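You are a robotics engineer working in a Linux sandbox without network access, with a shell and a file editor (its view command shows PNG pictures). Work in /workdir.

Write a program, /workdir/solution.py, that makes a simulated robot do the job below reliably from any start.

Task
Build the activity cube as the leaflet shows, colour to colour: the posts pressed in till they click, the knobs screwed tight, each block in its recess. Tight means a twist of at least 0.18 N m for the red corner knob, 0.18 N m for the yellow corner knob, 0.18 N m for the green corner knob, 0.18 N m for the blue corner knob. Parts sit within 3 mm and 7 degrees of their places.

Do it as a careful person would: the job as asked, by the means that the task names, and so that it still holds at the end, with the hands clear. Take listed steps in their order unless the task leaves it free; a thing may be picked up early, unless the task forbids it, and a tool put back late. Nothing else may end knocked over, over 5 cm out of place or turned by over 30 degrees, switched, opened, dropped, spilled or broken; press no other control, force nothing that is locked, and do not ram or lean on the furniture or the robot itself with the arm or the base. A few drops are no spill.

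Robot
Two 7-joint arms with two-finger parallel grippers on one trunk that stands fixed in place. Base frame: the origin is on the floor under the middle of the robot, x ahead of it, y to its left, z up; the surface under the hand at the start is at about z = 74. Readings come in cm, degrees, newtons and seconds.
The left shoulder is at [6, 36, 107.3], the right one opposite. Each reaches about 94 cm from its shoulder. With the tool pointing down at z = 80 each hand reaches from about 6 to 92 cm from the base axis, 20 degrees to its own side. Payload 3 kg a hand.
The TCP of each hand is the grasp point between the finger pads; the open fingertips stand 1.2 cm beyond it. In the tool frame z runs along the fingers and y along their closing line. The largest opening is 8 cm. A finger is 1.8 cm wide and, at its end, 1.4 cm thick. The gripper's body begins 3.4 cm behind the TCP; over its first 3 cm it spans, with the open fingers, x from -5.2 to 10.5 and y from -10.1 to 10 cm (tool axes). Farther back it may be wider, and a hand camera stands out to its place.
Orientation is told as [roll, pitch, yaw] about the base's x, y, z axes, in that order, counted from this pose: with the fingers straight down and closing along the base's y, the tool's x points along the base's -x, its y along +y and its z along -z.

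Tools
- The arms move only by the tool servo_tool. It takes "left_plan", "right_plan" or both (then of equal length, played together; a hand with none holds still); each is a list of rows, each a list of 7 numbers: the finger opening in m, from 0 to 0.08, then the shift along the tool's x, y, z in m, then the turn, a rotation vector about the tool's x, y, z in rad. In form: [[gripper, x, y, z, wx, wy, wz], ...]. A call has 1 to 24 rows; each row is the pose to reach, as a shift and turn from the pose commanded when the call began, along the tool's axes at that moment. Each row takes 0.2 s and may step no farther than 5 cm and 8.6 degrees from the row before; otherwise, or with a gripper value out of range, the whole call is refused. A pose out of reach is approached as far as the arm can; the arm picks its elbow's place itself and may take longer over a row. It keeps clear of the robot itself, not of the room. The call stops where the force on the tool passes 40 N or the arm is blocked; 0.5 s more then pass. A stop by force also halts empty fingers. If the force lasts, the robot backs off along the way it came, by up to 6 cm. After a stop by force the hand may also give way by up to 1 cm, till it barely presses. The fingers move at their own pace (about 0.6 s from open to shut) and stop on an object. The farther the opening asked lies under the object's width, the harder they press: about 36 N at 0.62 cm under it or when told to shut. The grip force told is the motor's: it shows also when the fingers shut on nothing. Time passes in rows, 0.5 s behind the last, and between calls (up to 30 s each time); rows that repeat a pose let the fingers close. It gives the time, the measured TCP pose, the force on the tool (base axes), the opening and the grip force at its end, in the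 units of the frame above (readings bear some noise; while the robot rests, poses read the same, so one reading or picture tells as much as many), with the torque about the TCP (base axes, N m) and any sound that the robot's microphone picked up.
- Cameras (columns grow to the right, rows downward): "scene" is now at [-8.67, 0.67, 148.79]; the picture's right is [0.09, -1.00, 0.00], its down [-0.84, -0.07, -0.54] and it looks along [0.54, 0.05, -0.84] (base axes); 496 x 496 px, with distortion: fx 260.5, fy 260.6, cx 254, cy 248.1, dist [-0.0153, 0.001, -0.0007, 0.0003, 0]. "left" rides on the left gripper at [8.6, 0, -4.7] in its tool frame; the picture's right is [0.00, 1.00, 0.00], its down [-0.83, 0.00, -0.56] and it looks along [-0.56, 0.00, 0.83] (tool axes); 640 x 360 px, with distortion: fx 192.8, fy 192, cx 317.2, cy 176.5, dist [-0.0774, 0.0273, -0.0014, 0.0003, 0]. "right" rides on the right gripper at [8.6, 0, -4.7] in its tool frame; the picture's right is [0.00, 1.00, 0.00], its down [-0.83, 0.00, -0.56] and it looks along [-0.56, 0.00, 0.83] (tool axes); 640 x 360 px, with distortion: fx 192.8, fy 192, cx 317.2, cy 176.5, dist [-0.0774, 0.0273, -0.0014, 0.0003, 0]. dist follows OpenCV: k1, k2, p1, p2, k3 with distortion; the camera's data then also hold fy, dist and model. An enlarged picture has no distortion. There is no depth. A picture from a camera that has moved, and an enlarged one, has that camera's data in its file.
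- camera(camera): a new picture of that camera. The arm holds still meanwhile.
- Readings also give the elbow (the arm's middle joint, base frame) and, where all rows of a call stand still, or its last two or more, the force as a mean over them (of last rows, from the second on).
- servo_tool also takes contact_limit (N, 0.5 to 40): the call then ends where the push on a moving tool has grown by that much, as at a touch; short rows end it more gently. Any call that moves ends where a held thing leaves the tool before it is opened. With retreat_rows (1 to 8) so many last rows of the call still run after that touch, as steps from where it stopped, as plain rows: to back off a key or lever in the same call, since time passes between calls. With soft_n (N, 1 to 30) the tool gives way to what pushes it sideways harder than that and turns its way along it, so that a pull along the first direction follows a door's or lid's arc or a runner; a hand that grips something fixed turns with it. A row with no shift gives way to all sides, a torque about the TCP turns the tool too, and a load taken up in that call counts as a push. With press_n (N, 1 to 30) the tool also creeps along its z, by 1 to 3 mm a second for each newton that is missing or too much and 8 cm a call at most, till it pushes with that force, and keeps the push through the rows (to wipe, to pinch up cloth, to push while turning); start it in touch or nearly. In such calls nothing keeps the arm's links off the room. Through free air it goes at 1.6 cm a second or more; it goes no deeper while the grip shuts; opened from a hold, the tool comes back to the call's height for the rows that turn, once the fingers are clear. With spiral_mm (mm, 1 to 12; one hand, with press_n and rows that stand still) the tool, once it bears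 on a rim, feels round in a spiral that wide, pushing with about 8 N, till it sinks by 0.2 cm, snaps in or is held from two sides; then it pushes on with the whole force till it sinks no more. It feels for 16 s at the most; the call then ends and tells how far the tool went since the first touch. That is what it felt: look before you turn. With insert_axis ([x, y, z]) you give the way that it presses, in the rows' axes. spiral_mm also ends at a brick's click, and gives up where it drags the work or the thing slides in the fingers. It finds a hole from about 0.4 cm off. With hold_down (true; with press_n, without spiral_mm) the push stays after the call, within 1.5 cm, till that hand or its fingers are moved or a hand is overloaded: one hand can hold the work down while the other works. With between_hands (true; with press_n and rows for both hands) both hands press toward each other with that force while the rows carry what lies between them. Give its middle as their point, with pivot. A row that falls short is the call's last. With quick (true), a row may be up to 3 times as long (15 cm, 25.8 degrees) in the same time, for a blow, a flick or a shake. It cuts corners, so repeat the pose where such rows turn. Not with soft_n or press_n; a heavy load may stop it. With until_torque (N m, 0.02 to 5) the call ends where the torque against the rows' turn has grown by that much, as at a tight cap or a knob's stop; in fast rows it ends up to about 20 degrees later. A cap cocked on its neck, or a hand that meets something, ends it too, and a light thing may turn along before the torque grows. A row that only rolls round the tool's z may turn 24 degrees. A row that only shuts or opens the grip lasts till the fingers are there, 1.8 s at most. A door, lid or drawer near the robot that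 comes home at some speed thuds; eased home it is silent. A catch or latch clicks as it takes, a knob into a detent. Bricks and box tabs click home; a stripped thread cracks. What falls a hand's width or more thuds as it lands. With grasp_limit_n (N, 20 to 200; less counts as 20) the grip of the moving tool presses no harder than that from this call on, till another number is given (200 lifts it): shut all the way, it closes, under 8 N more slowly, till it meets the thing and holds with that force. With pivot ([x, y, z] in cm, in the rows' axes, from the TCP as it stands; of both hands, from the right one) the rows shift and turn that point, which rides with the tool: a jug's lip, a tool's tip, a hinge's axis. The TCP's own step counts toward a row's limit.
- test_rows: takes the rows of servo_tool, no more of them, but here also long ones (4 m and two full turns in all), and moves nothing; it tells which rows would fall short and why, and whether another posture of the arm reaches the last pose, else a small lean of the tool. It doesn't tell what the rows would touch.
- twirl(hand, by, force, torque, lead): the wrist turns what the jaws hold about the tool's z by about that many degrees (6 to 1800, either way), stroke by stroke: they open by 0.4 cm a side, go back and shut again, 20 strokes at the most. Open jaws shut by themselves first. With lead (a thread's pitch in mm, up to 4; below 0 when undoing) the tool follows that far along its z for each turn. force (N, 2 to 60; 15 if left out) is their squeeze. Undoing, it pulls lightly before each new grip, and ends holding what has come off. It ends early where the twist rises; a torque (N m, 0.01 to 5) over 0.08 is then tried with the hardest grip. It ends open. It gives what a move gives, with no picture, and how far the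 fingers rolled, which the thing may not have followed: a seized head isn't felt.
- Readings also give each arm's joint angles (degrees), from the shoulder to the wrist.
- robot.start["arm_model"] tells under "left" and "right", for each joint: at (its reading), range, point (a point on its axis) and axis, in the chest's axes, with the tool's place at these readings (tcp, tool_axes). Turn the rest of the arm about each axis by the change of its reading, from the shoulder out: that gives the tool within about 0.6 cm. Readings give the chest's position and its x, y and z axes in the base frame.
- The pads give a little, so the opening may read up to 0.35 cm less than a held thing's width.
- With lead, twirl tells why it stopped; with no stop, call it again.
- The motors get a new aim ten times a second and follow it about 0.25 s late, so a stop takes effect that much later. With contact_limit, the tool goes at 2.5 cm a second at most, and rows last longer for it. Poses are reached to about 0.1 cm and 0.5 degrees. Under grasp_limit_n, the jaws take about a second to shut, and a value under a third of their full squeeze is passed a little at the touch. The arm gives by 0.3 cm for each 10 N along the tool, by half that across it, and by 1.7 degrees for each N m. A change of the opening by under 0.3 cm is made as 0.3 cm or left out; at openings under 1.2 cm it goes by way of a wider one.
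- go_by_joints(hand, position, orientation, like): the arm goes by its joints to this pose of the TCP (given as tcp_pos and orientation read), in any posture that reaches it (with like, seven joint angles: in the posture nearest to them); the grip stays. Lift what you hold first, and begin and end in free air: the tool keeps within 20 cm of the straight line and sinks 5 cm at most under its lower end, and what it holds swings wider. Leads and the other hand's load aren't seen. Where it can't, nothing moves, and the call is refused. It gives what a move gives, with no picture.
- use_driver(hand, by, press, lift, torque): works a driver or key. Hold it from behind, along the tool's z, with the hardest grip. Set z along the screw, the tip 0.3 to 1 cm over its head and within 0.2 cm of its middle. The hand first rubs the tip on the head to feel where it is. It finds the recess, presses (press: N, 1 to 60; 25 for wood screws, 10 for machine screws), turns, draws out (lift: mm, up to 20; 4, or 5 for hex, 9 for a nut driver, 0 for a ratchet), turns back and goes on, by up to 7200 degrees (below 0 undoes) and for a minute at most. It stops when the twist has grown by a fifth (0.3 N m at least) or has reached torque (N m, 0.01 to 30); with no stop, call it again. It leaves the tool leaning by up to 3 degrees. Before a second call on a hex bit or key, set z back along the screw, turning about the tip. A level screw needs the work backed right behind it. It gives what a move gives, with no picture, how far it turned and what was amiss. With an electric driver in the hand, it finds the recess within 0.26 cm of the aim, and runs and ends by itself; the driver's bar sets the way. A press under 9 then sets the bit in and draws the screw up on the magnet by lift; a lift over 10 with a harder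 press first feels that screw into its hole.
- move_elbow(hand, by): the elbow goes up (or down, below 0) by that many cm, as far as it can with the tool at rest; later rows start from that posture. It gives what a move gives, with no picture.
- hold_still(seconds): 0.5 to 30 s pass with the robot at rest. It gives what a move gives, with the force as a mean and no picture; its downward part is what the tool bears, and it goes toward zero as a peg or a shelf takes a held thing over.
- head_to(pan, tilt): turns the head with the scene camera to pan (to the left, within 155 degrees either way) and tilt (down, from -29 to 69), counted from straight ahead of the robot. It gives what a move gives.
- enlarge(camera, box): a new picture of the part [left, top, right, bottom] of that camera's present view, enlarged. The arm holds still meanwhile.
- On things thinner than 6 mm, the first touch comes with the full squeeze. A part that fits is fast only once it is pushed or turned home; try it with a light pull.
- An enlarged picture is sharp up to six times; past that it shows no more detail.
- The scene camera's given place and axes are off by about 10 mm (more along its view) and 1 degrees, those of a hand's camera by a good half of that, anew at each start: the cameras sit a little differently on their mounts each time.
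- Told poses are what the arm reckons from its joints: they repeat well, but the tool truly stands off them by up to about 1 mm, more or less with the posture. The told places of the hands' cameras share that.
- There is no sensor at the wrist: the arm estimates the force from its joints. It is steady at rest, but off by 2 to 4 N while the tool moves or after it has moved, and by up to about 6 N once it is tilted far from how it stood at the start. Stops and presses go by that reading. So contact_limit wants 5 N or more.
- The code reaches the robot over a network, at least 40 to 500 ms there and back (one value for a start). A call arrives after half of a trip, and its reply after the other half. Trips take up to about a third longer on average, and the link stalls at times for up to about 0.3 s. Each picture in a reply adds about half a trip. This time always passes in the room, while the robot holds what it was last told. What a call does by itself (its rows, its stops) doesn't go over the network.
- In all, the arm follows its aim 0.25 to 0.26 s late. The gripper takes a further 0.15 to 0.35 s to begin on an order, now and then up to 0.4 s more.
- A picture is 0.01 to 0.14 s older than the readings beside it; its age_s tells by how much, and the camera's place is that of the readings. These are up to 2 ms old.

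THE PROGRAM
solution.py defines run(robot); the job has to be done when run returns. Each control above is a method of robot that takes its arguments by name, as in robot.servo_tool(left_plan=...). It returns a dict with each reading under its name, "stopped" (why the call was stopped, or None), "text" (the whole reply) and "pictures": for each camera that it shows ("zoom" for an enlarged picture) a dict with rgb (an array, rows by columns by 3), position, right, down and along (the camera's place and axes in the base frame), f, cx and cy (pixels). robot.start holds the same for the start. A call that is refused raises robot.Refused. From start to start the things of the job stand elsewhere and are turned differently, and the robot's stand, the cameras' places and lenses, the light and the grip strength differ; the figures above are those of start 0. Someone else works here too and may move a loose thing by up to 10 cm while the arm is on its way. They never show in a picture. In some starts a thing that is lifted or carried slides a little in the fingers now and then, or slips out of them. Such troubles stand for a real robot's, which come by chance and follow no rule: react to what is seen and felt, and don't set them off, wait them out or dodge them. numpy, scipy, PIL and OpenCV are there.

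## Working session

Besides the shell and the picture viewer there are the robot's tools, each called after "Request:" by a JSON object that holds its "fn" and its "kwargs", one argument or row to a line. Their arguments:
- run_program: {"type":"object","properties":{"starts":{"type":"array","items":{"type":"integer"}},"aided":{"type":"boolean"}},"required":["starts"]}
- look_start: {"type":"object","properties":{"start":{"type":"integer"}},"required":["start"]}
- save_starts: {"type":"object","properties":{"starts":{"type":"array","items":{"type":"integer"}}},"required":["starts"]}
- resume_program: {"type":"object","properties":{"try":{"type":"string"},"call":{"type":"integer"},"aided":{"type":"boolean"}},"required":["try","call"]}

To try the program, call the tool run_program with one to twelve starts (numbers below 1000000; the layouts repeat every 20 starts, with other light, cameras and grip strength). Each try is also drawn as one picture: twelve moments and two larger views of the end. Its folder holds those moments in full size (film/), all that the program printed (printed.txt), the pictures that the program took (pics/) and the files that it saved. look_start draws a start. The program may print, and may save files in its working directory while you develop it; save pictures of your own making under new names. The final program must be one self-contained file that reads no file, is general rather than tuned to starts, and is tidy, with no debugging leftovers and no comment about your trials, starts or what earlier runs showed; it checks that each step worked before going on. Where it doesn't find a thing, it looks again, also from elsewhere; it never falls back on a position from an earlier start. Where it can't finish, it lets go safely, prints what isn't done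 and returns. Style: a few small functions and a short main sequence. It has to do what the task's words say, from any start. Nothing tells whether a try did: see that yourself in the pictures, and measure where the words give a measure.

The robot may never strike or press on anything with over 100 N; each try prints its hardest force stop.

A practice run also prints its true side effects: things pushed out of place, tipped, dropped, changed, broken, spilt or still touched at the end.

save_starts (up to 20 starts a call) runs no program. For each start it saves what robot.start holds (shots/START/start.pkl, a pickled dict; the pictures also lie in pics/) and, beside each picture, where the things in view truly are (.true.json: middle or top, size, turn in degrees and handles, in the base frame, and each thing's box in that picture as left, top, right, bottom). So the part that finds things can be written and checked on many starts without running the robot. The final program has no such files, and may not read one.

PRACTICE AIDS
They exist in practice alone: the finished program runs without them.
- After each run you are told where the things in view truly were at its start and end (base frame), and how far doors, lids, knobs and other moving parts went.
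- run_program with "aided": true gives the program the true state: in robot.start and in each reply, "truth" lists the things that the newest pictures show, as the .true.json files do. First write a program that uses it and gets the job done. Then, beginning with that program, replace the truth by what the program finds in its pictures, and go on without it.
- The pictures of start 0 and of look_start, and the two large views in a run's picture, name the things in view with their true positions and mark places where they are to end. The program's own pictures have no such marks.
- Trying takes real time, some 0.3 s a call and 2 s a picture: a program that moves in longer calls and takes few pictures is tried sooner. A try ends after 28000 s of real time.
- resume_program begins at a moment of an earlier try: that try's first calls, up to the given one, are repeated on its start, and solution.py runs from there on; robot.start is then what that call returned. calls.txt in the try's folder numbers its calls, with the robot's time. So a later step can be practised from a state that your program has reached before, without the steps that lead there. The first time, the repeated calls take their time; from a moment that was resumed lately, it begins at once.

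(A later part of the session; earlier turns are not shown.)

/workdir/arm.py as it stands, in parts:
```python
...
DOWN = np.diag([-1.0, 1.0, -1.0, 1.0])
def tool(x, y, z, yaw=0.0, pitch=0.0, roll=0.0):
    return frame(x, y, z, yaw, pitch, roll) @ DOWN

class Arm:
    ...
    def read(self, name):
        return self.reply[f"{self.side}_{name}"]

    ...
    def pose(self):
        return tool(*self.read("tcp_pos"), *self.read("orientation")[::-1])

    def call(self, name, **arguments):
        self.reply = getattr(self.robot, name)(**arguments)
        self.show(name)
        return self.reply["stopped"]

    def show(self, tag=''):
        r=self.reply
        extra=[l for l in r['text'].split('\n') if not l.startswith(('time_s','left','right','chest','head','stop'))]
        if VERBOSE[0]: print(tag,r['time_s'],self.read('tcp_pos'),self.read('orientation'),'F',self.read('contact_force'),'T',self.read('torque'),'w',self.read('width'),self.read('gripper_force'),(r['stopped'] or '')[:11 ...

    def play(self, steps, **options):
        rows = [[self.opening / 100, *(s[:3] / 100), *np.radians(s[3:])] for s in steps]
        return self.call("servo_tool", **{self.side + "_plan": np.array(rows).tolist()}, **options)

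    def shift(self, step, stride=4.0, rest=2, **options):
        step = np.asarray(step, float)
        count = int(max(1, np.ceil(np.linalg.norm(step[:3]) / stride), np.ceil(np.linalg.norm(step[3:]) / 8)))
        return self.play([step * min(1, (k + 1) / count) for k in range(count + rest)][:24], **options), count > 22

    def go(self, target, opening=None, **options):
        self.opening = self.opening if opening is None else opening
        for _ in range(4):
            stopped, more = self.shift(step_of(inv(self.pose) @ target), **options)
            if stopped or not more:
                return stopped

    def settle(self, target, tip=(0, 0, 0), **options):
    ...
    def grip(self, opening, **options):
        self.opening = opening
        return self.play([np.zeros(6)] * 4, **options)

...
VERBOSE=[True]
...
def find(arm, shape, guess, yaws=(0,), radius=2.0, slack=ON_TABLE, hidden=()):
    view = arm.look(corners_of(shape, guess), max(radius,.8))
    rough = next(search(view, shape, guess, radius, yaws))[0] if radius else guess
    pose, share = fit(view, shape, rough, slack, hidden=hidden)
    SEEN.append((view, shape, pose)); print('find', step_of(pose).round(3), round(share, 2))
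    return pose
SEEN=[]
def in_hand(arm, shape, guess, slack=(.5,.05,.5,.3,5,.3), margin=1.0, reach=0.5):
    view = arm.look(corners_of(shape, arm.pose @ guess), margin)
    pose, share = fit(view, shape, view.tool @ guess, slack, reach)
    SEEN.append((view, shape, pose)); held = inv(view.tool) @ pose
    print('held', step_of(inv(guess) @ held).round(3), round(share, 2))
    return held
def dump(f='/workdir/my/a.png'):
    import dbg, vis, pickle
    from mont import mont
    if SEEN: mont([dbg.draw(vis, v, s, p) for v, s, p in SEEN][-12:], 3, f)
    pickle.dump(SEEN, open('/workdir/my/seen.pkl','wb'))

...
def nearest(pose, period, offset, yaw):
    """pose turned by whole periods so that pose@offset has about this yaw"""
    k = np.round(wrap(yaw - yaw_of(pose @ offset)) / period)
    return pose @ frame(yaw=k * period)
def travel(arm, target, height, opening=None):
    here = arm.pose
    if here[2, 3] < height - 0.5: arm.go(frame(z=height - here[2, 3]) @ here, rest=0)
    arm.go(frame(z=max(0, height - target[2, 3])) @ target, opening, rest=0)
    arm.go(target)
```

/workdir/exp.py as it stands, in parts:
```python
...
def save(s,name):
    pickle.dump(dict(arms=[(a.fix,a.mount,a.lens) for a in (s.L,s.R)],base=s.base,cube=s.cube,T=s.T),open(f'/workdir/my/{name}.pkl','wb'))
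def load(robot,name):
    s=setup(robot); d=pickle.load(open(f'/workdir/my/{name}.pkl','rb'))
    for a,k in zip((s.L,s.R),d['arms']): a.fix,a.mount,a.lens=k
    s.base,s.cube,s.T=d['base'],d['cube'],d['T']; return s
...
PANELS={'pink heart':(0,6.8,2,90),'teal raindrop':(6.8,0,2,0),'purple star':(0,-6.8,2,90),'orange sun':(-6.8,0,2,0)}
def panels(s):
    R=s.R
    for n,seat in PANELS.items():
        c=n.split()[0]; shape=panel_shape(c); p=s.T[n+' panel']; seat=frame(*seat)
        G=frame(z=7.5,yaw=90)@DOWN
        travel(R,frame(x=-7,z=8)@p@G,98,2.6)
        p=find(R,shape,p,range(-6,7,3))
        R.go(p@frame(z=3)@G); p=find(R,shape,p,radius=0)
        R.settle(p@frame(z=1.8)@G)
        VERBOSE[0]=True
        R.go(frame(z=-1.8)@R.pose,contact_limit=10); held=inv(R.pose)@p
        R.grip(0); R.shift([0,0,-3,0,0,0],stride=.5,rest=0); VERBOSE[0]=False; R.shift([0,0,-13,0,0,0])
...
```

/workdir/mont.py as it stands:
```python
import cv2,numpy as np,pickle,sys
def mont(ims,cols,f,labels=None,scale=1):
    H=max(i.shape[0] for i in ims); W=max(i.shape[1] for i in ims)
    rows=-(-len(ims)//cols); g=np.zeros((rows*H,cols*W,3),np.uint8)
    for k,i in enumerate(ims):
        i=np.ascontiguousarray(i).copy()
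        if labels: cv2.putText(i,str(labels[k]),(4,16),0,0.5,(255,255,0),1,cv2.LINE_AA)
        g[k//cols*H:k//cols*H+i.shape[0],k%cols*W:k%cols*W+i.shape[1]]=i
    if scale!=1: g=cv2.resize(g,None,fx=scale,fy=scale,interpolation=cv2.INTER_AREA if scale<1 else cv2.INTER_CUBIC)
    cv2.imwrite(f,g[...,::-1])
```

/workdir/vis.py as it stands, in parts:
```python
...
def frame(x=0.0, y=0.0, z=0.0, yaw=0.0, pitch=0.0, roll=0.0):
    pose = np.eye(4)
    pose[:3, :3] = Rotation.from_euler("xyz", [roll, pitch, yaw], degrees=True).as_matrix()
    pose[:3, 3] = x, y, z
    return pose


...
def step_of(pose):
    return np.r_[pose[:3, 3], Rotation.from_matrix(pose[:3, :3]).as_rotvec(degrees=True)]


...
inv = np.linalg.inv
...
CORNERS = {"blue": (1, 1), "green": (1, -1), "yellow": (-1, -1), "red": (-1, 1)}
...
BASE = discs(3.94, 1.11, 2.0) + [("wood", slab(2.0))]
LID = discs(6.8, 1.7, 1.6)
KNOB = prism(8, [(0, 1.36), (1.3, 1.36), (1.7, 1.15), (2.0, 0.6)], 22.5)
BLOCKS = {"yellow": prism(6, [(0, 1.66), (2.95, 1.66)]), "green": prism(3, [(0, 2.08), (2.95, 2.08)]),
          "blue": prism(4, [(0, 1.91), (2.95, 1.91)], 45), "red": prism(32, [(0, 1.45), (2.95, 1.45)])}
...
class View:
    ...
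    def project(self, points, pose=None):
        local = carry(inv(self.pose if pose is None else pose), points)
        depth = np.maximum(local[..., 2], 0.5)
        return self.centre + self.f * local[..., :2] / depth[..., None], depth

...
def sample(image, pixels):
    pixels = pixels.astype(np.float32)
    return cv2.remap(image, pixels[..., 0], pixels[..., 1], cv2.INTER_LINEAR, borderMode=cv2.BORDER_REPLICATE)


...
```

Request:
{"fn": "resume_program", "kwargs": {
  "try": "010_start1",
  "call": 125
}}

```text
start 1: the program ran to its end; ended at 398 s after 98 calls; force stops 0; side effects: none; picture: runs/011_start1/film.png
truly, at the start (base frame, cm): cube base middle [55.0, 2.1, 75.0], turned -86.0 degrees; orange sun panel middle [56.8, -20.9, 78.6], turned -90.0 degrees; purple star panel middle [44.4, -20.9, 78.6], turned -90.0 degrees; teal raindrop panel middle [63.0, -20.9, 78.6], turned -90.0 degrees; pink heart panel middle [50.6, -20.9, 78.6], turned -90.0 degrees; cube lid middle [57.9, 29.0, 76.4], turned -90.0 degrees; red round block middle [44.0, 26.2, 75.9], turned -90.0 degrees; blue square block middle [44.0, 37.8, 75.9], turned -90.0 degrees; green triangle block middle [43.7, 32.5, 75.9], turned -60.0 degrees; yellow hexagon block middle [43.9, 20.4, 75.9], turned -90.0 degrees; red corner post middle [50.6, -31.4, 80.4], turned -90.0 degrees; red corner knob middle [56.8, -37.2, 75.4], turned -135.0 degrees; yellow corner post middle [63.0, -31.4, 80.4], turned -90.0 degrees; yellow corner knob middle [44.4, -37.2, 75.4], turned -135.0 degrees; green corner post middle [44.4, -31.4, 80.4], turned -90.0 degrees; green corner knob middle [63.0, -37.2, 75.4], turned -135.0 degrees
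truly, at the end (base frame, cm): cube base middle [55.0, 2.1, 75.0], turned -86.0 degrees; orange sun panel middle [56.7, -20.8, 78.6], turned -90.0 degrees; purple star panel middle [55.6, -4.7, 80.2], turned -175.0 degrees; teal raindrop panel middle [61.8, 2.6, 80.2], turned -86.0 degrees; pink heart panel middle [54.6, 8.9, 80.2], turned -176.0 degrees; cube lid middle [57.9, 29.0, 76.4], turned -90.0 degrees; red round block middle [44.0, 26.2, 75.9], turned -90.0 degrees; blue square block middle [44.0, 37.8, 75.9], turned -90.0 degrees; green triangle block middle [43.7, 32.5, 75.9], turned -60.0 degrees; yellow hexagon block middle [43.9, 20.4, 75.9], turned -90.0 degrees; red corner post middle [47.8, 8.3, 80.9], turned -86.0 degrees; red corner knob middle [56.8, -37.2, 75.4], turned -135.0 degrees; yellow corner post middle [48.8, -5.2, 80.9], turned -85.0 degrees; yellow corner knob middle [44.4, -37.3, 75.4], turned -135.0 degrees; green corner post middle [62.3, -4.2, 80.9], turned -86.0 degrees; green corner knob middle [63.0, -37.2, 75.4], turned -135.0 degrees
[-0.3, -1.2, 0.2] T [0.19, -0.15, -0.02] w 0.6 38.4  
foot [ 0.028  0.003  6.969 -0.301  0.199 -0.173]
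servo_tool 306.4 [61.85, 2.43, 83.58] [0.0, 0.2, 94.5] F [-0.1, -1.0, 6.1] T [0.07, -0.01, 0.06] w 0.6 37.8  
foot [ 0.045  0.027  0.01  -0.2   -0.001 -0.172]
find [55.071  1.982 74.     0.     0.     4.322] 0.95
find [ 44.316 -20.999  74.4     0.      0.      0.399] 0.8
find [ 44.343 -21.026  74.4     0.      0.      0.374] 0.97
servo_tool 326.8 [44.36, -20.97, 81.95] [-0.1, 0.0, 90.5] F [-0.7, 1.0, 2.3] T [-0.04, -0.06, -0.06] w 2.6 0.0  
servo_tool 328.9 [44.37, -20.99, 81.9] [-0.1, 0.0, 90.5] F [0.4, -0.5, 1.8] T [0.1, 0.08, -0.07] w 0.6 38.3  
servo_tool 330.9 [44.33, -21.02, 84.9] [-0.1, -0.1, 90.5] F [-0.2, -1.3, -0.7] T [0.18, -0.03, -0.03] w 0.6 38.3  
held [ 0.079  0.043  0.12  -0.514  0.09   0.262] 0.92
find [55.034  1.971 74.     0.     0.     4.342] 0.91
held [ 0.089  0.     0.113 -0.431  0.047  0.23 ] 0.94
servo_tool 346.1 [55.6, -4.71, 90.56] [-0.3, 0.1, 4.6] F [0.1, -1.2, 0.8] T [0.19, -0.04, -0.07] w 0.6 37.9  
foot [ 0.002 -0.01   7.01  -0.099 -0.2    0.132]
servo_tool 350.9 [55.65, -4.74, 83.44] [-0.3, 0.1, 4.6] F [-1.2, -1.7, 0.7] T [0.14, 0.0, 0.03] w 0.6 37.8 stopped in row 19 (right hand): the force on the tool changed by as much as was asked; the commanded pose now  
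foot [ 0.036  0.037 -0.11  -0.099 -0.2    0.132]
find [55.05   1.942 74.     0.     0.     4.357] 0.9
find [ 56.732 -20.989  74.4     0.      0.      0.253] 0.61
find [ 56.757 -20.983  74.4     0.      0.      0.326] 0.63
servo_tool 368.0 [56.7, -20.98, 81.95] [0.0, -0.1, 90.5] F [-0.5, -0.6, 1.0] T [0.16, -0.02, 0.0] w 2.6 0.1  
servo_tool 370.0 [56.7, -20.98, 81.96] [0.0, -0.1, 90.5] F [-0.3, -0.6, 1.0] T [0.19, -0.01, 0.04] w 0.6 38.0  
servo_tool 371.9 [56.72, -20.96, 84.87] [0.0, -0.1, 90.5] F [1.7, -0.2, 0.7] T [0.08, 0.21, -0.07] w 0.0 29.3 stopped in row 6 (right hand): the held thing left the tool; the commanded pose is now the measured one 
held [-0.093 -0.309  0.635  1.926 -0.651  0.031] 0.15
find [55.095  1.989 74.     0.     0.     4.376] 0.92
held [-0.  0.  0.  0. -0.  0.] 0.0
servo_tool 389.0 [48.21, 1.47, 90.57] [-0.1, -0.2, 94.6] F [0.5, 0.3, 0.9] T [-0.09, 0.09, 0.1] w 0.0 29.3  
foot [-0.034  0.017  7.02   0.1   -0.1    0.05 ]
servo_tool 393.7 [48.27, 1.45, 83.25] [-0.2, -0.2, 94.6] F [-1.4, 1.1, 0.9] T [-0.09, -0.08, -0.07] w 0.0 29.5  
foot [ 0.037 -0.008 -0.3    0.101 -0.2    0.049]
find [55.07   1.992 74.     0.     0.     4.384] 0.93
TIME 397.6
```

```bash
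cd /workdir
python - <<'E'
s=open('exp.py').read()
s=s.replace("def panels(s):\n    R=s.R\n    for n,seat in PANELS.items():\n","def panels(s,first=0):\n    R=s.R\n    for n,seat in list(PANELS.items())[first:]:\n")
s+='''
def lid(s):
    L,R=s.L,s.R
    R.go(frame(z=8)@R.pose); R.go(tool(42,-45,105))
    G=frame(z=3.1,yaw=0)@DOWN; seat=frame(z=10.5)
    travel(L,s.base@seat@frame(z=9)@G,100,4.5)
    b=find(L,s.cube,s.base,radius=0)
    b=find(L,s.cube,b,radius=0)
    L.go(b@seat@frame(z=3)@G)
    b=find(L,s.cube,b,radius=0)
    p=s.T['cube lid']
    travel(L,p@frame(z=6)@G,96,4.5)
    p=find(L,LID,p,range(-10,11,5))
    L.settle(p@frame(z=2.5)@G); p=find(L,LID,p,radius=0)
    VERBOSE[0]=True
    L.go(p@G,contact_limit=10); held=inv(L.pose)@p
    L.grip(0); L.shift([0,0,-3,0,0,0],stride=.5,rest=0); L.shift([0,0,-13,0,0,0]); VERBOSE[0]=False
    held=in_hand(L,LID,held,slack=(.5,.5,.5,3,3,5))
    L.go(b@seat@frame(z=4.5)@inv(held))
    held=in_hand(L,LID,held,slack=(.5,.5,.5,3,3,5))
    L.settle(b@seat@frame(z=2.9)@inv(held),held[:3,3])
    VERBOSE[0]=True
    print('foot',step_of(inv(b@seat)@L.pose@held))
    L.shift([0,0,3.2,0,0,0],stride=.15,contact_limit=8,rest=0)
    print('foot',step_of(inv(b@seat)@L.pose@held))
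    L.play([np.zeros(6)]*5,press_n=10)
    print('foot',step_of(inv(b@seat)@L.pose@held))
    held=in_hand(L,LID,held,slack=(.5,.5,.5,3,3,5))
    print('foot',step_of(inv(b@seat)@L.pose@held))
    VERBOSE[0]=False
    L.grip(4.5); L.shift([0,0,-6,0,0,0])
    find(L,LID,b@seat,radius=0,slack=(.5,.5,.5,3,3,5))
'''
open('exp.py','w').write(s)
E
cat > solution.py <<'E'
import sys; sys.path.insert(0,'/workdir')
from exp import *
def run(robot):
    s=load(robot,'panels'); VERBOSE[0]=False
    try:
        s.cube=s.cube[:-1]; panels(s,3); SEEN.clear(); lid(s); save(s,'lid'); print('TIME',s.R.reply['time_s'])
    finally: dump()
E
tail -2 runs/011_start1/calls.txt
```

```text
222 397.6 s servo_tool
223 397.9 s enlarge
```

Request:
{"fn": "resume_program", "kwargs": {
  "try": "011_start1",
  "call": 222
}}

```text
start 1: the program ran to its end; ended at 488 s after 51 calls; force stops 1, the hardest at 46 N; side effects: none; picture: runs/012_start1/film.png
truly, at the start (base frame, cm): cube base middle [55.0, 2.1, 75.0], turned -86.0 degrees; orange sun panel middle [56.8, -20.9, 78.6], turned -90.0 degrees; purple star panel middle [44.4, -20.9, 78.6], turned -90.0 degrees; teal raindrop panel middle [63.0, -20.9, 78.6], turned -90.0 degrees; pink heart panel middle [50.6, -20.9, 78.6], turned -90.0 degrees; cube lid middle [57.9, 29.0, 76.4], turned -90.0 degrees; red round block middle [44.0, 26.2, 75.9], turned -90.0 degrees; blue square block middle [44.0, 37.8, 75.9], turned -90.0 degrees; green triangle block middle [43.7, 32.5, 75.9], turned -60.0 degrees; yellow hexagon block middle [43.9, 20.4, 75.9], turned -90.0 degrees; red corner post middle [50.6, -31.4, 80.4], turned -90.0 degrees; red corner knob middle [56.8, -37.2, 75.4], turned -135.0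 degrees; yellow corner post middle [63.0, -31.4, 80.4], turned -90.0 degrees; yellow corner knob middle [44.4, -37.2, 75.4], turned -135.0 degrees; green corner post middle [44.4, -31.4, 80.4], turned -90.0 degrees; green corner knob middle [63.0, -37.2, 75.4], turned -135.0 degrees
truly, at the end (base frame, cm): cube base middle [55.0, 2.1, 75.0], turned -86.0 degrees; orange sun panel middle [48.2, 1.6, 80.2], turned -85.0 degrees; purple star panel middle [47.1, -20.3, 78.6], turned -92.0 degrees; teal raindrop panel middle [65.7, -20.8, 78.6], turned -92.0 degrees; pink heart panel middle [53.3, -20.3, 78.6], turned -92.0 degrees; cube lid middle [55.1, 2.0, 86.5], turned -86.0 degrees; red round block middle [44.0, 26.2, 75.9], turned -90.0 degrees; blue square block middle [44.0, 37.8, 75.9], turned -90.0 degrees; green triangle block middle [43.7, 32.5, 75.9], turned -60.0 degrees; yellow hexagon block middle [43.9, 20.4, 75.9], turned -90.0 degrees; red corner post middle [47.8, 8.3, 80.9], turned -86.0 degrees; red corner knob middle [58.8, -36.9, 75.4], turned -137.0 degrees; yellow corner post middle [48.8, -5.2, 80.9], turned -85.0 degrees; yellow corner knob middle [46.3, -36.6, 75.4], turned -137.0 degrees; green corner post middle [62.3, -4.2, 80.9], turned -86.0 degrees; green corner knob middle [65.0, -37.0, 75.4], turned -137.0 degrees
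find [ 59.459 -20.673  74.4     0.      0.     -1.816] 0.65
find [ 59.478 -20.679  74.4     0.      0.     -1.546] 0.45
servo_tool 407.6 [59.44, -20.69, 81.94] [0.0, 0.1, 88.3] F [-1.6, 1.1, 1.6] T [-0.08, -0.04, -0.05] w 2.6 0.0  
servo_tool 409.6 [59.44, -20.7, 81.91] [0.0, 0.0, 88.3] F [-1.0, 1.5, 1.4] T [-0.09, 0.01, -0.06] w 0.6 37.9  
servo_tool 411.6 [59.47, -20.69, 84.87] [0.0, 0.1, 88.3] F [0.8, 0.8, -0.9] T [-0.02, 0.17, -0.12] w 0.6 37.9  
held [ 0.004 -0.093  0.123 -1.097  0.227 -0.036] 0.77
find [55.086  2.001 74.     0.     0.     4.391] 0.95
held [ 0.011 -0.177  0.324 -0.843  0.16  -0.028] 0.84
servo_tool 426.0 [48.3, 1.44, 90.48] [0.0, 0.1, 94.7] F [0.8, -0.3, 1.2] T [0.05, 0.0, -0.05] w 0.6 38.0  
foot [ 0.039 -0.028  6.94   0.     0.     0.463]
servo_tool 430.6 [48.28, 1.47, 83.49] [-0.1, 0.1, 94.7] F [-0.1, -0.3, 8.5] T [0.15, 0.17, 0.01] w 0.6 37.8  
foot [ 0.035  0.004 -0.05   0.    -0.1    0.463]
find [55.061  1.99  74.     0.     0.     4.403] 0.96
find [55.259  2.172 74.     0.     0.     4.455] 0.94
find [55.269  2.173 74.     0.     0.     4.453] 0.95
find [55.281  2.171 74.     0.     0.     4.448] 0.9
find [58.038 29.214 74.4    0.     0.    -0.184] 0.51
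find [58.005 29.275 74.4    0.     0.    -0.09 ] 0.47
servo_tool 463.7 [58.0, 29.35, 77.55] [0.2, 0.0, 0.1] F [-0.1, -1.3, 2.1] T [0.12, 0.0, 0.01] w 4.5 0.0  
servo_tool 465.7 [58.0, 29.36, 77.59] [0.3, 0.0, 0.1] F [-0.6, -0.8, 3.1] T [0.27, -0.04, 0.05] w 2.29 37.9  
servo_tool 467.7 [57.99, 29.39, 80.54] [0.1, 0.1, 0.1] F [0.7, -0.5, -3.3] T [-0.08, 0.04, -0.23] w 2.29 38.1  
servo_tool 469.9 [58.01, 29.28, 93.56] [0.1, 0.1, 0.1] F [0.4, -0.5, -2.1] T [0.24, 0.06, -0.16] w 2.29 37.7  
held [ 0.016  0.121 -0.189 -0.034  0.095 -0.059] 0.85
held [ 0.001  0.002  0.    -0.007 -0.013 -0.006] 0.85
foot [ 0.003  0.005  2.951  0.059 -0.018 -0.203]
servo_tool 480.7 [55.28, 2.14, 87.69] [0.2, -0.1, 4.5] F [-0.5, -0.5, 3.5] T [0.14, -0.1, 0.1] w 2.29 37.5  
foot [ 0.025  0.017 -0.149 -0.041 -0.018 -0.203]
servo_tool 482.5 [55.29, 2.11, 87.69] [0.1, -0.2, 4.6] F [-1.3, 0.2, 6.1] T [-0.41, -0.16, 0.01] w 2.29 38.4  
foot [ 0.038 -0.019 -0.149 -0.14  -0.118 -0.103]
held [-0.012  0.002 -0.002  0.096  0.17   0.081] 0.83
foot [ 0.027 -0.017 -0.151 -0.044  0.052 -0.022]
find [55.295  2.132 84.333 -0.185  0.227  4.335] 0.89
TIME 441.1
```

```bash
cd /workdir && ls runs/012_start1 runs/012_start1/film; sed -n 124,140p runs/012_start1/calls.txt; echo; sed -n 124,140p runs/011_start1/calls.txt; head -c 600 runs/012_start1/printed.txt
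```

```text
runs/012_start1:
calls.txt
film
film.png
pics
printed.txt
solution.py

runs/012_start1/film:
00_225s.png
01_237s.png
02_265s.png
03_281s.png
04_297s.png
05_332s.png
06_349s.png
07_392s.png
08_414s.png
09_437s.png
10_486s.png
11_488s.png
124 224.6 s servo_tool
125 226.2 s servo_tool
126 227.6 s servo_tool
127 230.7 s servo_tool
128 232.6 s servo_tool
129 233.0 s enlarge
130 235.1 s servo_tool
131 235.4 s enlarge
132 237.1 s servo_tool
133 239.0 s servo_tool
134 241.1 s servo_tool
135 243.1 s servo_tool
136 244.6 s servo_tool
137 245.0 s enlarge
138 248.2 s servo_tool
139 249.7 s servo_tool
140 250.0 s enlarge

124 224.6 s servo_tool
125 226.2 s servo_tool
126 227.6 s servo_tool
127 230.7 s servo_tool
128 232.6 s servo_tool
129 233.0 s enlarge
130 235.1 s servo_tool
131 235.4 s enlarge
132 237.1 s servo_tool
133 239.0 s servo_tool
134 241.1 s servo_tool
135 243.1 s servo_tool
136 245.1 s servo_tool
137 245.5 s enlarge
138 248.7 s servo_tool
139 250.2 s servo_tool
140 250.5 s enlarge
find [ 59.459 -20.673  74.4     0.      0.     -1.816] 0.65
find [ 59.478 -20.679  74.4     0.      0.     -1.546] 0.45
servo_tool 407.6 [59.44, -20.69, 81.94] [0.0, 0.1, 88.3] F [-1.6, 1.1, 1.6] T [-0.08, -0.04, -0.05] w 2.6 0.0  
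servo_tool 409.6 [59.44, -20.7, 81.91] [0.0, 0.0, 88.3] F [-1.0, 1.5, 1.4] T [-0.09, 0.01, -0.06] w 0.6 37.9  
servo_tool 411.6 [59.47, -20.69, 84.87] [0.0, 0.1, 88.3] F [0.8, 0.8, -0.9] T [-0.02, 0.17, -0.12] w 0.6 37.9  
held [ 0.004 -0.093  0.123 -1.097  0.227 -0.036] 0.77
find [55.086  2.001 74.     0.     0.     4.391] 0.95
held [ 0.011 -0.177  0.324 -0.843  0.
```

View /workdir/runs/012_start1/film.png

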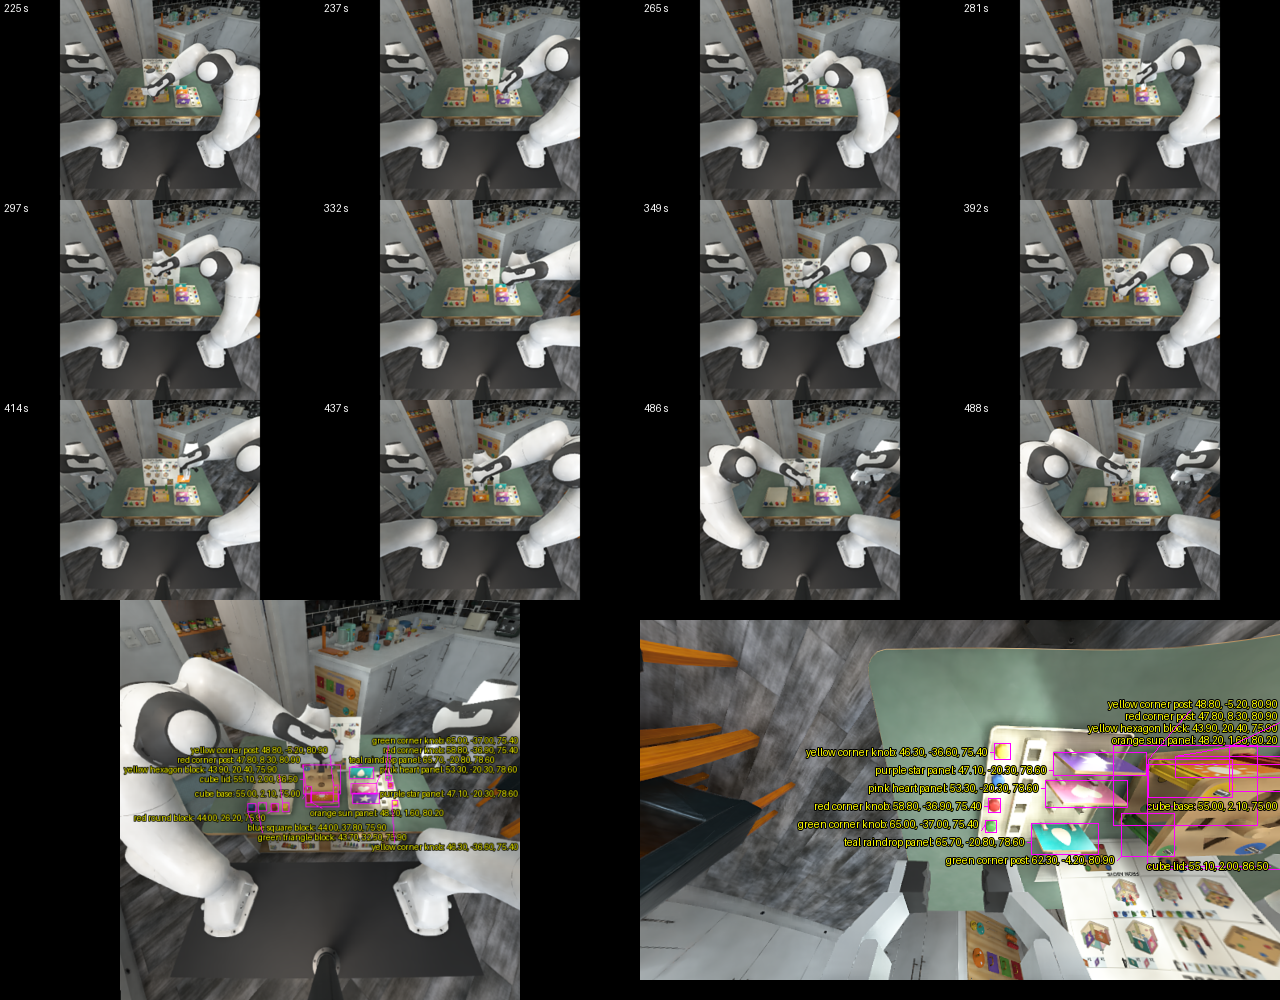

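```bash
cd /workdir
sed -i 's/LID = discs(6.8, 1.7, 1.6)/LID = discs(6.8, 1.7, 1.42)/' vis.py
cat >> exp.py <<'E'
def knobs(s,which):
    L,R=s.L,s.R
    for c in which:
        shape=[(c,KNOB)]; p=s.T[c+' corner knob']; p=frame(*p[:3,3])
        G=frame(z=1.5)@DOWN
        travel(R,frame(z=10)@p@G,98,4.0)
        p=find(R,shape,p,range(-20,21,10),radius=4)
        p=nearest(p,45,G,0)
        R.settle(p@frame(z=2.5)@G); p=find(R,shape,p,radius=0)
        R.settle(p@frame(z=2.3)@G)
        VERBOSE[0]=True
        R.go(frame(z=-2.3)@R.pose,contact_limit=10); held=inv(R.pose)@p
        R.grip(0); R.shift([0,0,-3,0,0,0],stride=.5,rest=0); VERBOSE[0]=False; R.shift([0,0,-15,0,0,0])
        in_hand(R,shape,held,slack=(.5,.1,.5,.3,5,1))
        lidp=s.base@frame(z=10.5); seat=frame(*6.8*np.array(CORNERS[c]),1.42)
        travel(R,lidp@seat@frame(z=6)@inv(held),94)
        lidp=find(R,LID,lidp,radius=0)
        R.go(lidp@seat@frame(z=3)@inv(held))
        lidp=find(R,LID,lidp,radius=0)
        in_hand(R,shape,held,slack=(.5,.1,.5,.3,5,1))
        R.settle(lidp@seat@frame(z=1.5)@inv(held),held[:3,3])
        VERBOSE[0]=True
        R.shift([0,0,1.2,0,0,0],stride=.1,contact_limit=6,rest=0)
        print('foot',step_of(inv(lidp@seat)@R.pose@held))
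        for k in range(3):
            R.call('twirl',hand='right',by=1800,lead=2,torque=0.24)
            print(R.reply['text'][-300:] if k==0 else '', 'foot',step_of(inv(lidp@seat)@R.pose@held))
            if R.reply['stopped']: break
        VERBOSE[0]=False
        R.grip(4); R.shift([0,0,-4,0,0,0])
        find(R,shape,lidp@seat,radius=0,slack=(.2,.2,1,0,0,20))
        find(R,LID,lidp,radius=0)
E
cat > solution.py <<'E'
import sys; sys.path.insert(0,'/workdir')
from exp import *
def run(robot):
    s=load(robot,'lid'); VERBOSE[0]=False
    try:
        s.L.go(tool(42,45,105))
        knobs(s,['blue']); print('TIME',s.R.reply['time_s'])
    finally: dump()
E
tail -2 runs/012_start1/calls.txt
```

```text
272 487.3 s servo_tool
273 487.6 s enlarge
```

Request:
{"fn": "resume_program", "kwargs": {
  "try": "012_start1",
  "call": 272
}}

```text
start 1: the program ran to its end; ended at 527 s after 25 calls; force stops 0; side effects: none; picture: runs/013_start1/film.png
truly, at the start (base frame, cm): cube base middle [55.0, 2.1, 75.0], turned -86.0 degrees; orange sun panel middle [56.8, -20.9, 78.6], turned -90.0 degrees; purple star panel middle [44.4, -20.9, 78.6], turned -90.0 degrees; teal raindrop panel middle [63.0, -20.9, 78.6], turned -90.0 degrees; pink heart panel middle [50.6, -20.9, 78.6], turned -90.0 degrees; cube lid middle [57.9, 29.0, 76.4], turned -90.0 degrees; red round block middle [44.0, 26.2, 75.9], turned -90.0 degrees; blue square block middle [44.0, 37.8, 75.9], turned -90.0 degrees; green triangle block middle [43.7, 32.5, 75.9], turned -60.0 degrees; yellow hexagon block middle [43.9, 20.4, 75.9], turned -90.0 degrees; red corner post middle [50.6, -31.4, 80.4], turned -90.0 degrees; red corner knob middle [56.8, -37.2, 75.4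], turned -135.0 degrees; yellow corner post middle [63.0, -31.4, 80.4], turned -90.0 degrees; yellow corner knob middle [44.4, -37.2, 75.4], turned -135.0 degrees; green corner post middle [44.4, -31.4, 80.4], turned -90.0 degrees; green corner knob middle [63.0, -37.2, 75.4], turned -135.0 degrees
truly, at the end (base frame, cm): cube base middle [55.0, 2.1, 75.0], turned -86.0 degrees; orange sun panel middle [48.2, 1.6, 80.2], turned -85.0 degrees; purple star panel middle [47.1, -20.2, 78.6], turned -92.0 degrees; teal raindrop panel middle [65.7, -20.7, 78.6], turned -92.0 degrees; pink heart panel middle [53.3, -20.3, 78.6], turned -92.0 degrees; cube lid middle [55.1, 2.0, 86.5], turned -86.0 degrees; red round block middle [44.0, 26.2, 75.9], turned -90.0 degrees; blue square block middle [44.0, 37.8, 75.9], turned -90.0 degrees; green triangle block middle [43.7, 32.5, 75.9], turned -60.0 degrees; yellow hexagon block middle [43.9, 20.4, 75.9], turned -90.0 degrees; red corner post middle [47.8, 8.3, 80.9], turned -86.0 degrees; red corner knob middle [58.8, -36.8, 75.4], turned -137.0 degrees; yellow corner post middle [48.8, -5.2, 80.9], turned -85.0 degrees; yellow corner knob middle [46.4, -36.5, 75.4], turned -137.0 degrees; green corner post middle [62.3, -4.2, 80.9], turned -86.0 degrees; green corner knob middle [65.0, -37.0, 75.4], turned -137.0 degrees
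find [ 52.676 -36.827  74.4     0.      0.      0.012] 0.92
find [ 52.747 -36.816  74.4     0.      0.      0.017] 0.69
servo_tool 500.6 [52.74, -36.88, 76.65] [0.0, -0.2, -0.2] F [-1.2, 0.9, 2.5] T [-0.08, 0.04, -0.02] w 4.0 0.0 stopped in row 1 (right hand): the force on the tool changed by as much as was asked; the commanded pose now l 
servo_tool 502.7 [52.73, -36.87, 76.64] [0.0, -0.2, -0.2] F [-0.8, 0.2, 1.7] T [0.04, 0.1, -0.03] w 2.57 38.2  
servo_tool 504.7 [52.8, -36.84, 79.66] [0.0, -0.2, -0.2] F [1.3, 0.9, 1.9] T [0.01, 0.19, -0.1] w 2.57 38.0  
held [-0.161 -0.148  0.157  0.005  1.82  -0.321] 0.89
find [55.155  1.872 84.5    0.     0.     4.237] 0.78
find [55.15   1.901 84.5    0.     0.     4.26 ] 0.71
held [ 0.  0. -0.  0.  0.  0.] 0.0
servo_tool 519.7 [61.44, 9.06, 88.48] [0.1, -0.2, 4.1] F [0.1, 1.0, 1.4] T [-0.02, 0.08, -0.08] w 0.0 29.9  
foot [ 0.012 -0.06   0.31   0.1   -0.     0.056]
twirl 522.0 [61.45, 9.06, 88.49] [0.1, -0.2, 4.1] F [0.1, 1.0, 1.7] T [-0.01, 0.09, -0.07] w 0.0 29.4 the jaws are shut, and hold nothing ['fingers rolled: 0.0', 'strokes: 0']
5.6, -18.7, 54.4, 45.1]
right_elbow: [30.19, -23.0, 125.0]
chest position: [-0.01, 0.01, 107.3]
chest axes: [[1.0, 0.0, 0.0], [0.0, 1.0, 0.0], [0.0, 0.0, 1.0]]
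head pan, tilt: [0.0, 53.7]
stops so far: 1, the hardest at 46 N
fingers rolled: 0.0
strokes: 0
stopped: the jaws are shut, and hold nothing foot [ 0.022 -0.06   0.32   0.1   -0.     0.056]
find [61.253  9.291 85.395  0.     0.    16.25 ] 0.31
find [55.141  1.887 84.5    0.     0.     4.298] 0.78
TIME 525.7
```

View /workdir/my/a.png

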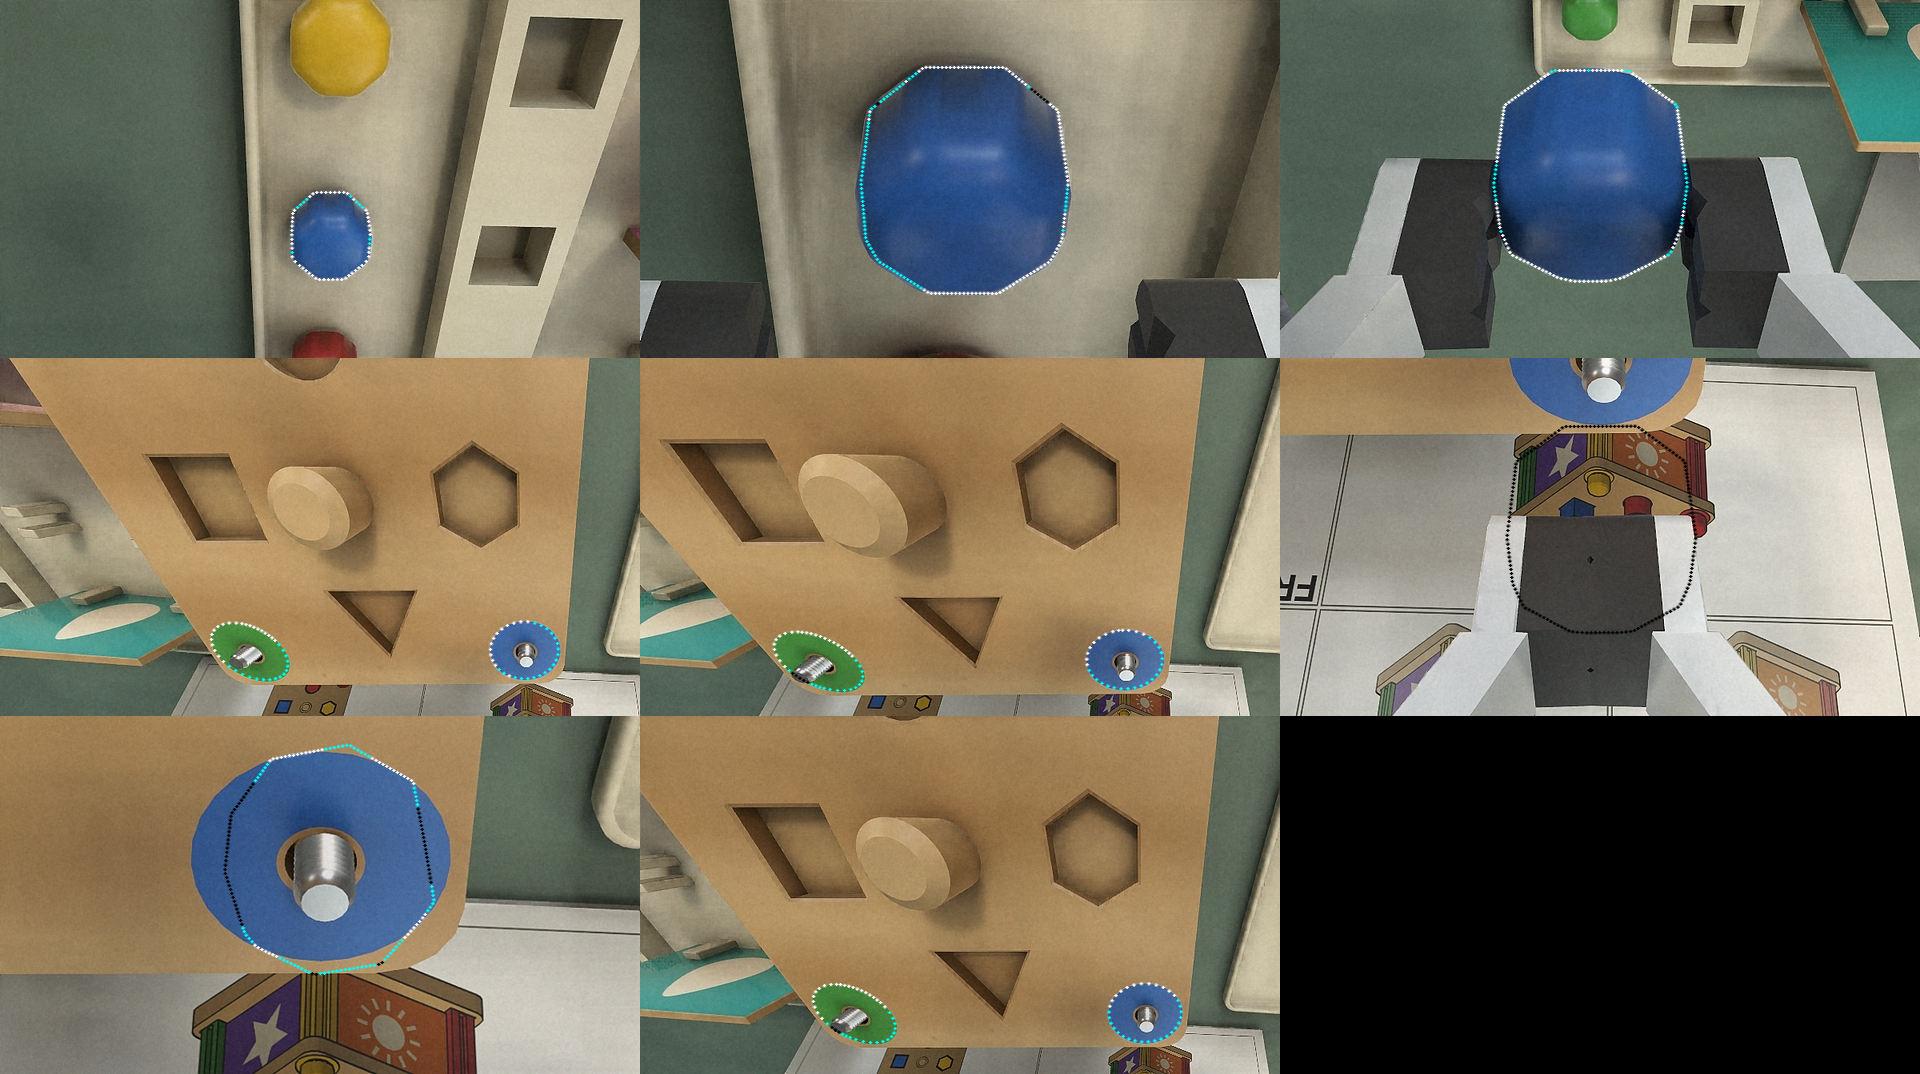

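```bash
cd /workdir && cp my/seen.pkl my/seen_knob.pkl; cat > my/v1.py <<'E'
import sys; sys.path.insert(0,'/workdir')
import pickle,dbg,vis
from arm import *
from mont import mont
np.set_printoptions(suppress=True,precision=3,linewidth=200)
S=pickle.load(open('my/seen_knob.pkl','rb'))
def top(v,x0,y0,z,half=7,cell=0.025):
    l=np.arange(-half,half,cell)
    g=np.stack([*np.meshgrid(-l+y0,-l+x0)][::-1]+[np.full((len(l),)*2,z)],-1)
    im=sample(v.rgb,v.project(g)[0]).astype(np.uint8).copy()
    for k in range(-half,half+1):
        p=int((half-k)/cell); cv2.line(im,(p,0),(p,12),(255,0,0)); cv2.line(im,(0,p),(12,p),(255,0,0))
    return im
ims=[top(S[0][0],52.7,-36.8,z) for z in (74.4,75.4)]+[top(S[2][0],65,-37,75.4)]
f=cv2.imread('runs/013_start1/film/'+sorted(__import__('os').listdir('runs/013_start1/film'))[-1])[...,::-1]
mont(ims+[f],4,'my/a.png')
print(S[0][0].pose[:3,3],S[2][0].pose[:3,3])
E
python my/v1.py; cat runs/013_start1/calls.txt | tail -26 | tr '\n' ';'
```

```text
[ 42.481 -37.366  90.428] [ 44.571 -36.859  99.26 ]
272 487.3 s servo_tool;273 490.9 s servo_tool;274 492.6 s servo_tool;275 494.6 s servo_tool;276 495.0 s enlarge;277 496.8 s servo_tool;278 497.2 s enlarge;279 498.8 s servo_tool;280 500.6 s servo_tool;281 502.7 s servo_tool;282 504.7 s servo_tool;283 506.7 s servo_tool;284 507.1 s enlarge;285 510.1 s servo_tool;286 512.0 s servo_tool;287 512.3 s enlarge;288 514.0 s servo_tool;289 514.3 s enlarge;290 514.9 s enlarge;291 516.5 s servo_tool;292 519.7 s servo_tool;293 522.0 s twirl;294 524.3 s servo_tool;295 525.7 s servo_tool;296 526.0 s enlarge;297 526.6 s enlarge;
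```

View /workdir/my/a.png

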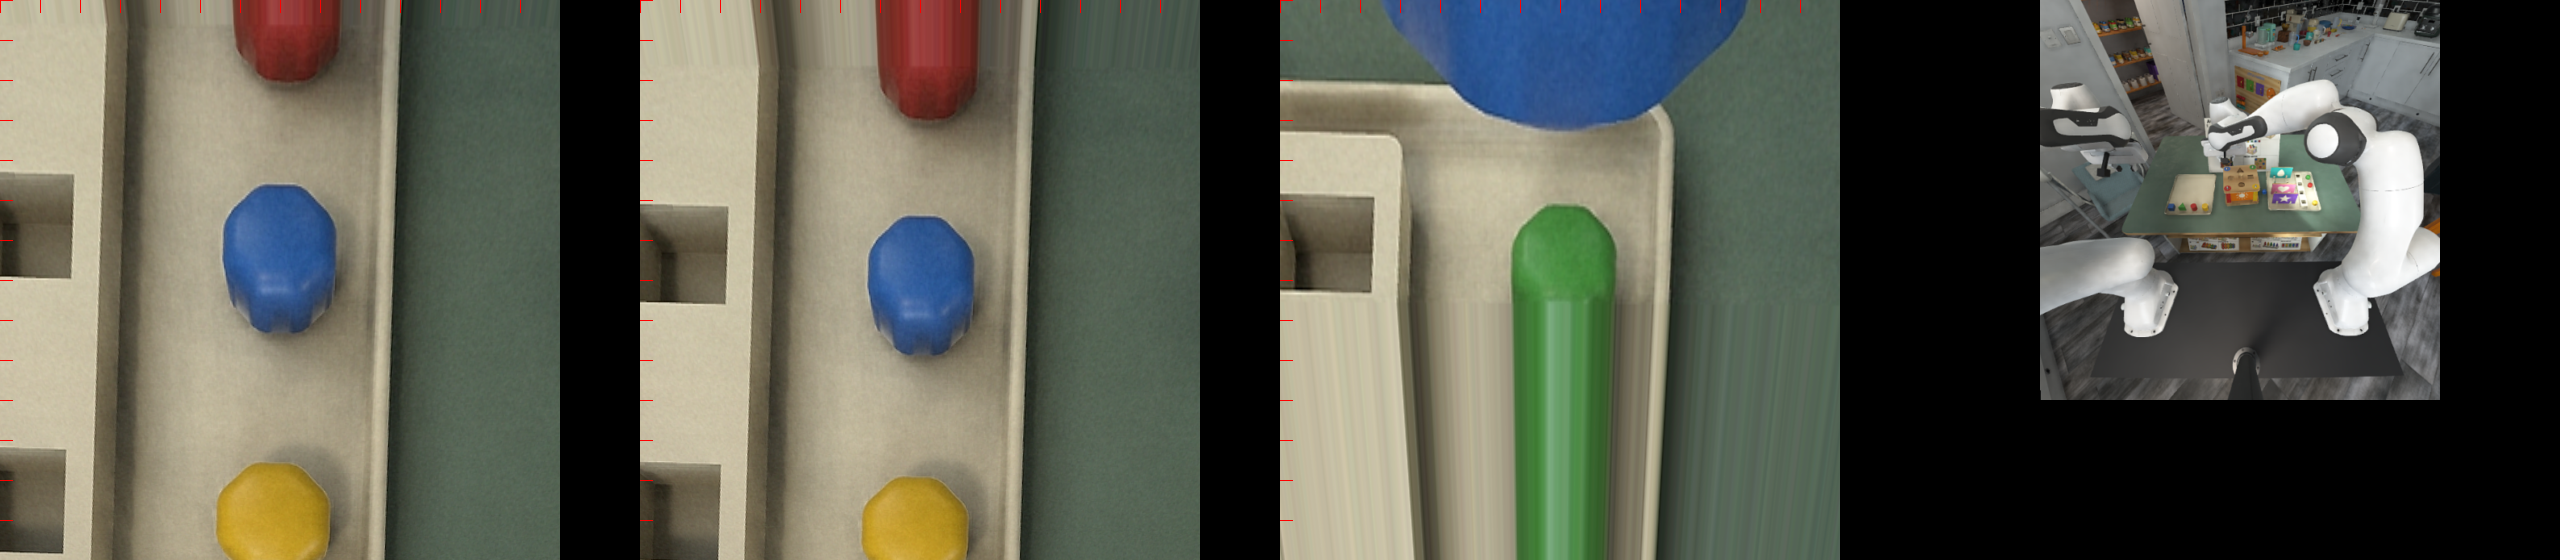

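```bash
cd /workdir
python - <<'E'
s=open('arm.py').read()
s=s.replace("if VERBOSE[0]: print(tag,","if VERBOSE[0] or r['stopped'] or extra: print(tag,")
s=s.replace("[:110]","[:90].replace('the force on the tool changed by as much as was asked','TOUCH')")
open('arm.py','w').write(s)
s=open('exp.py').read()
s=s.replace("G=frame(z=1.5)@DOWN\n        travel(R,frame(z=10)@p@G,98,4.0)","G=frame(z=1.5,yaw=90)@DOWN\n        travel(R,frame(z=10)@p@G,98,4.0)")
s=s.replace("p=nearest(p,45,G,0)","p=nearest(p,45,G,90)")
s=s.replace("seat=frame(*6.8*np.array(CORNERS[c]),1.42)","seat=frame(*6.8*np.array(CORNERS[c]),1.42,-90)")
s=s.replace("print(R.reply['text'][-300:] if k==0 else '', 'foot'","print(R.reply['stopped'],'foot'")
s+='''
SEATS={'yellow hexagon':(0,5,60,0),'green triangle':(5,0,120,0),'blue square':(0,-5,90,0),'red round':(-5,0,1,0)}
def blocks(s,which):
    L,R=s.L,s.R
    R.go(frame(z=8)@R.pose); R.go(tool(42,-45,105))
    lidp=s.base@frame(z=10.5)
    for n in which:
        c=n.split()[0]; shape=[(c,BLOCKS[c])]; p=frame(*s.T[n+' block'][:3,3]); x,y,period,_=SEATS[n]
        G=frame(z=2.6)@DOWN
        travel(L,frame(z=10)@p@G,98,4.4)
        p=find(L,shape,p,range(0,period,5),radius=3)
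        G=frame(z=2.6,yaw={'green':30}.get(c,0))@DOWN
        p=nearest(p,period,G,-60 if c=='yellow' else -90)
        L.settle(p@frame(z=3.5)@G); p=find(L,shape,p,radius=0)
        L.settle(p@frame(z=2.3)@G)
        VERBOSE[0]=True
        L.go(frame(z=-2.3)@L.pose,contact_limit=10); held=inv(L.pose)@p
        L.grip(0); L.shift([0,0,-3,0,0,0],stride=.5,rest=0); VERBOSE[0]=False; L.shift([0,0,-15,0,0,0])
        held=in_hand(L,shape,held,slack=(.5,.5,.5,2,2,5))
        seat=inv(lidp)@nearest(lidp@frame(x,y,1.42),period,G,-30)
        travel(L,lidp@seat@frame(z=6)@inv(held),94)
        lidp=find(L,LID,lidp,radius=0)
        L.go(lidp@seat@frame(z=2)@inv(held))
        lidp=find(L,LID,lidp,radius=0)
        held=in_hand(L,shape,held,slack=(.5,.5,.5,2,2,5))
        L.settle(lidp@seat@frame(z=.4)@inv(held),held[:3,3])
        VERBOSE[0]=True
        L.shift([0,0,1.7,0,0,0],stride=.1,contact_limit=6,rest=0)
        print('foot',step_of(inv(lidp@seat)@L.pose@held))
        VERBOSE[0]=False
        L.grip(4.4); L.shift([0,0,-4,0,0,0])
        find(L,shape,lidp@seat@frame(z=-.8),radius=0,slack=(.2,.2,1,0,0,20))
'''
open('exp.py','w').write(s)
E
cat > solution.py <<'E'
import sys; sys.path.insert(0,'/workdir')
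from exp import *
def run(robot):
    s=load(robot,'lid'); VERBOSE[0]=False
    try:
        s.L.go(tool(42,45,105))
        knobs(s,['red']); print('TIME',s.R.reply['time_s'])
    finally: dump()
E
```

```text
(no output)
```

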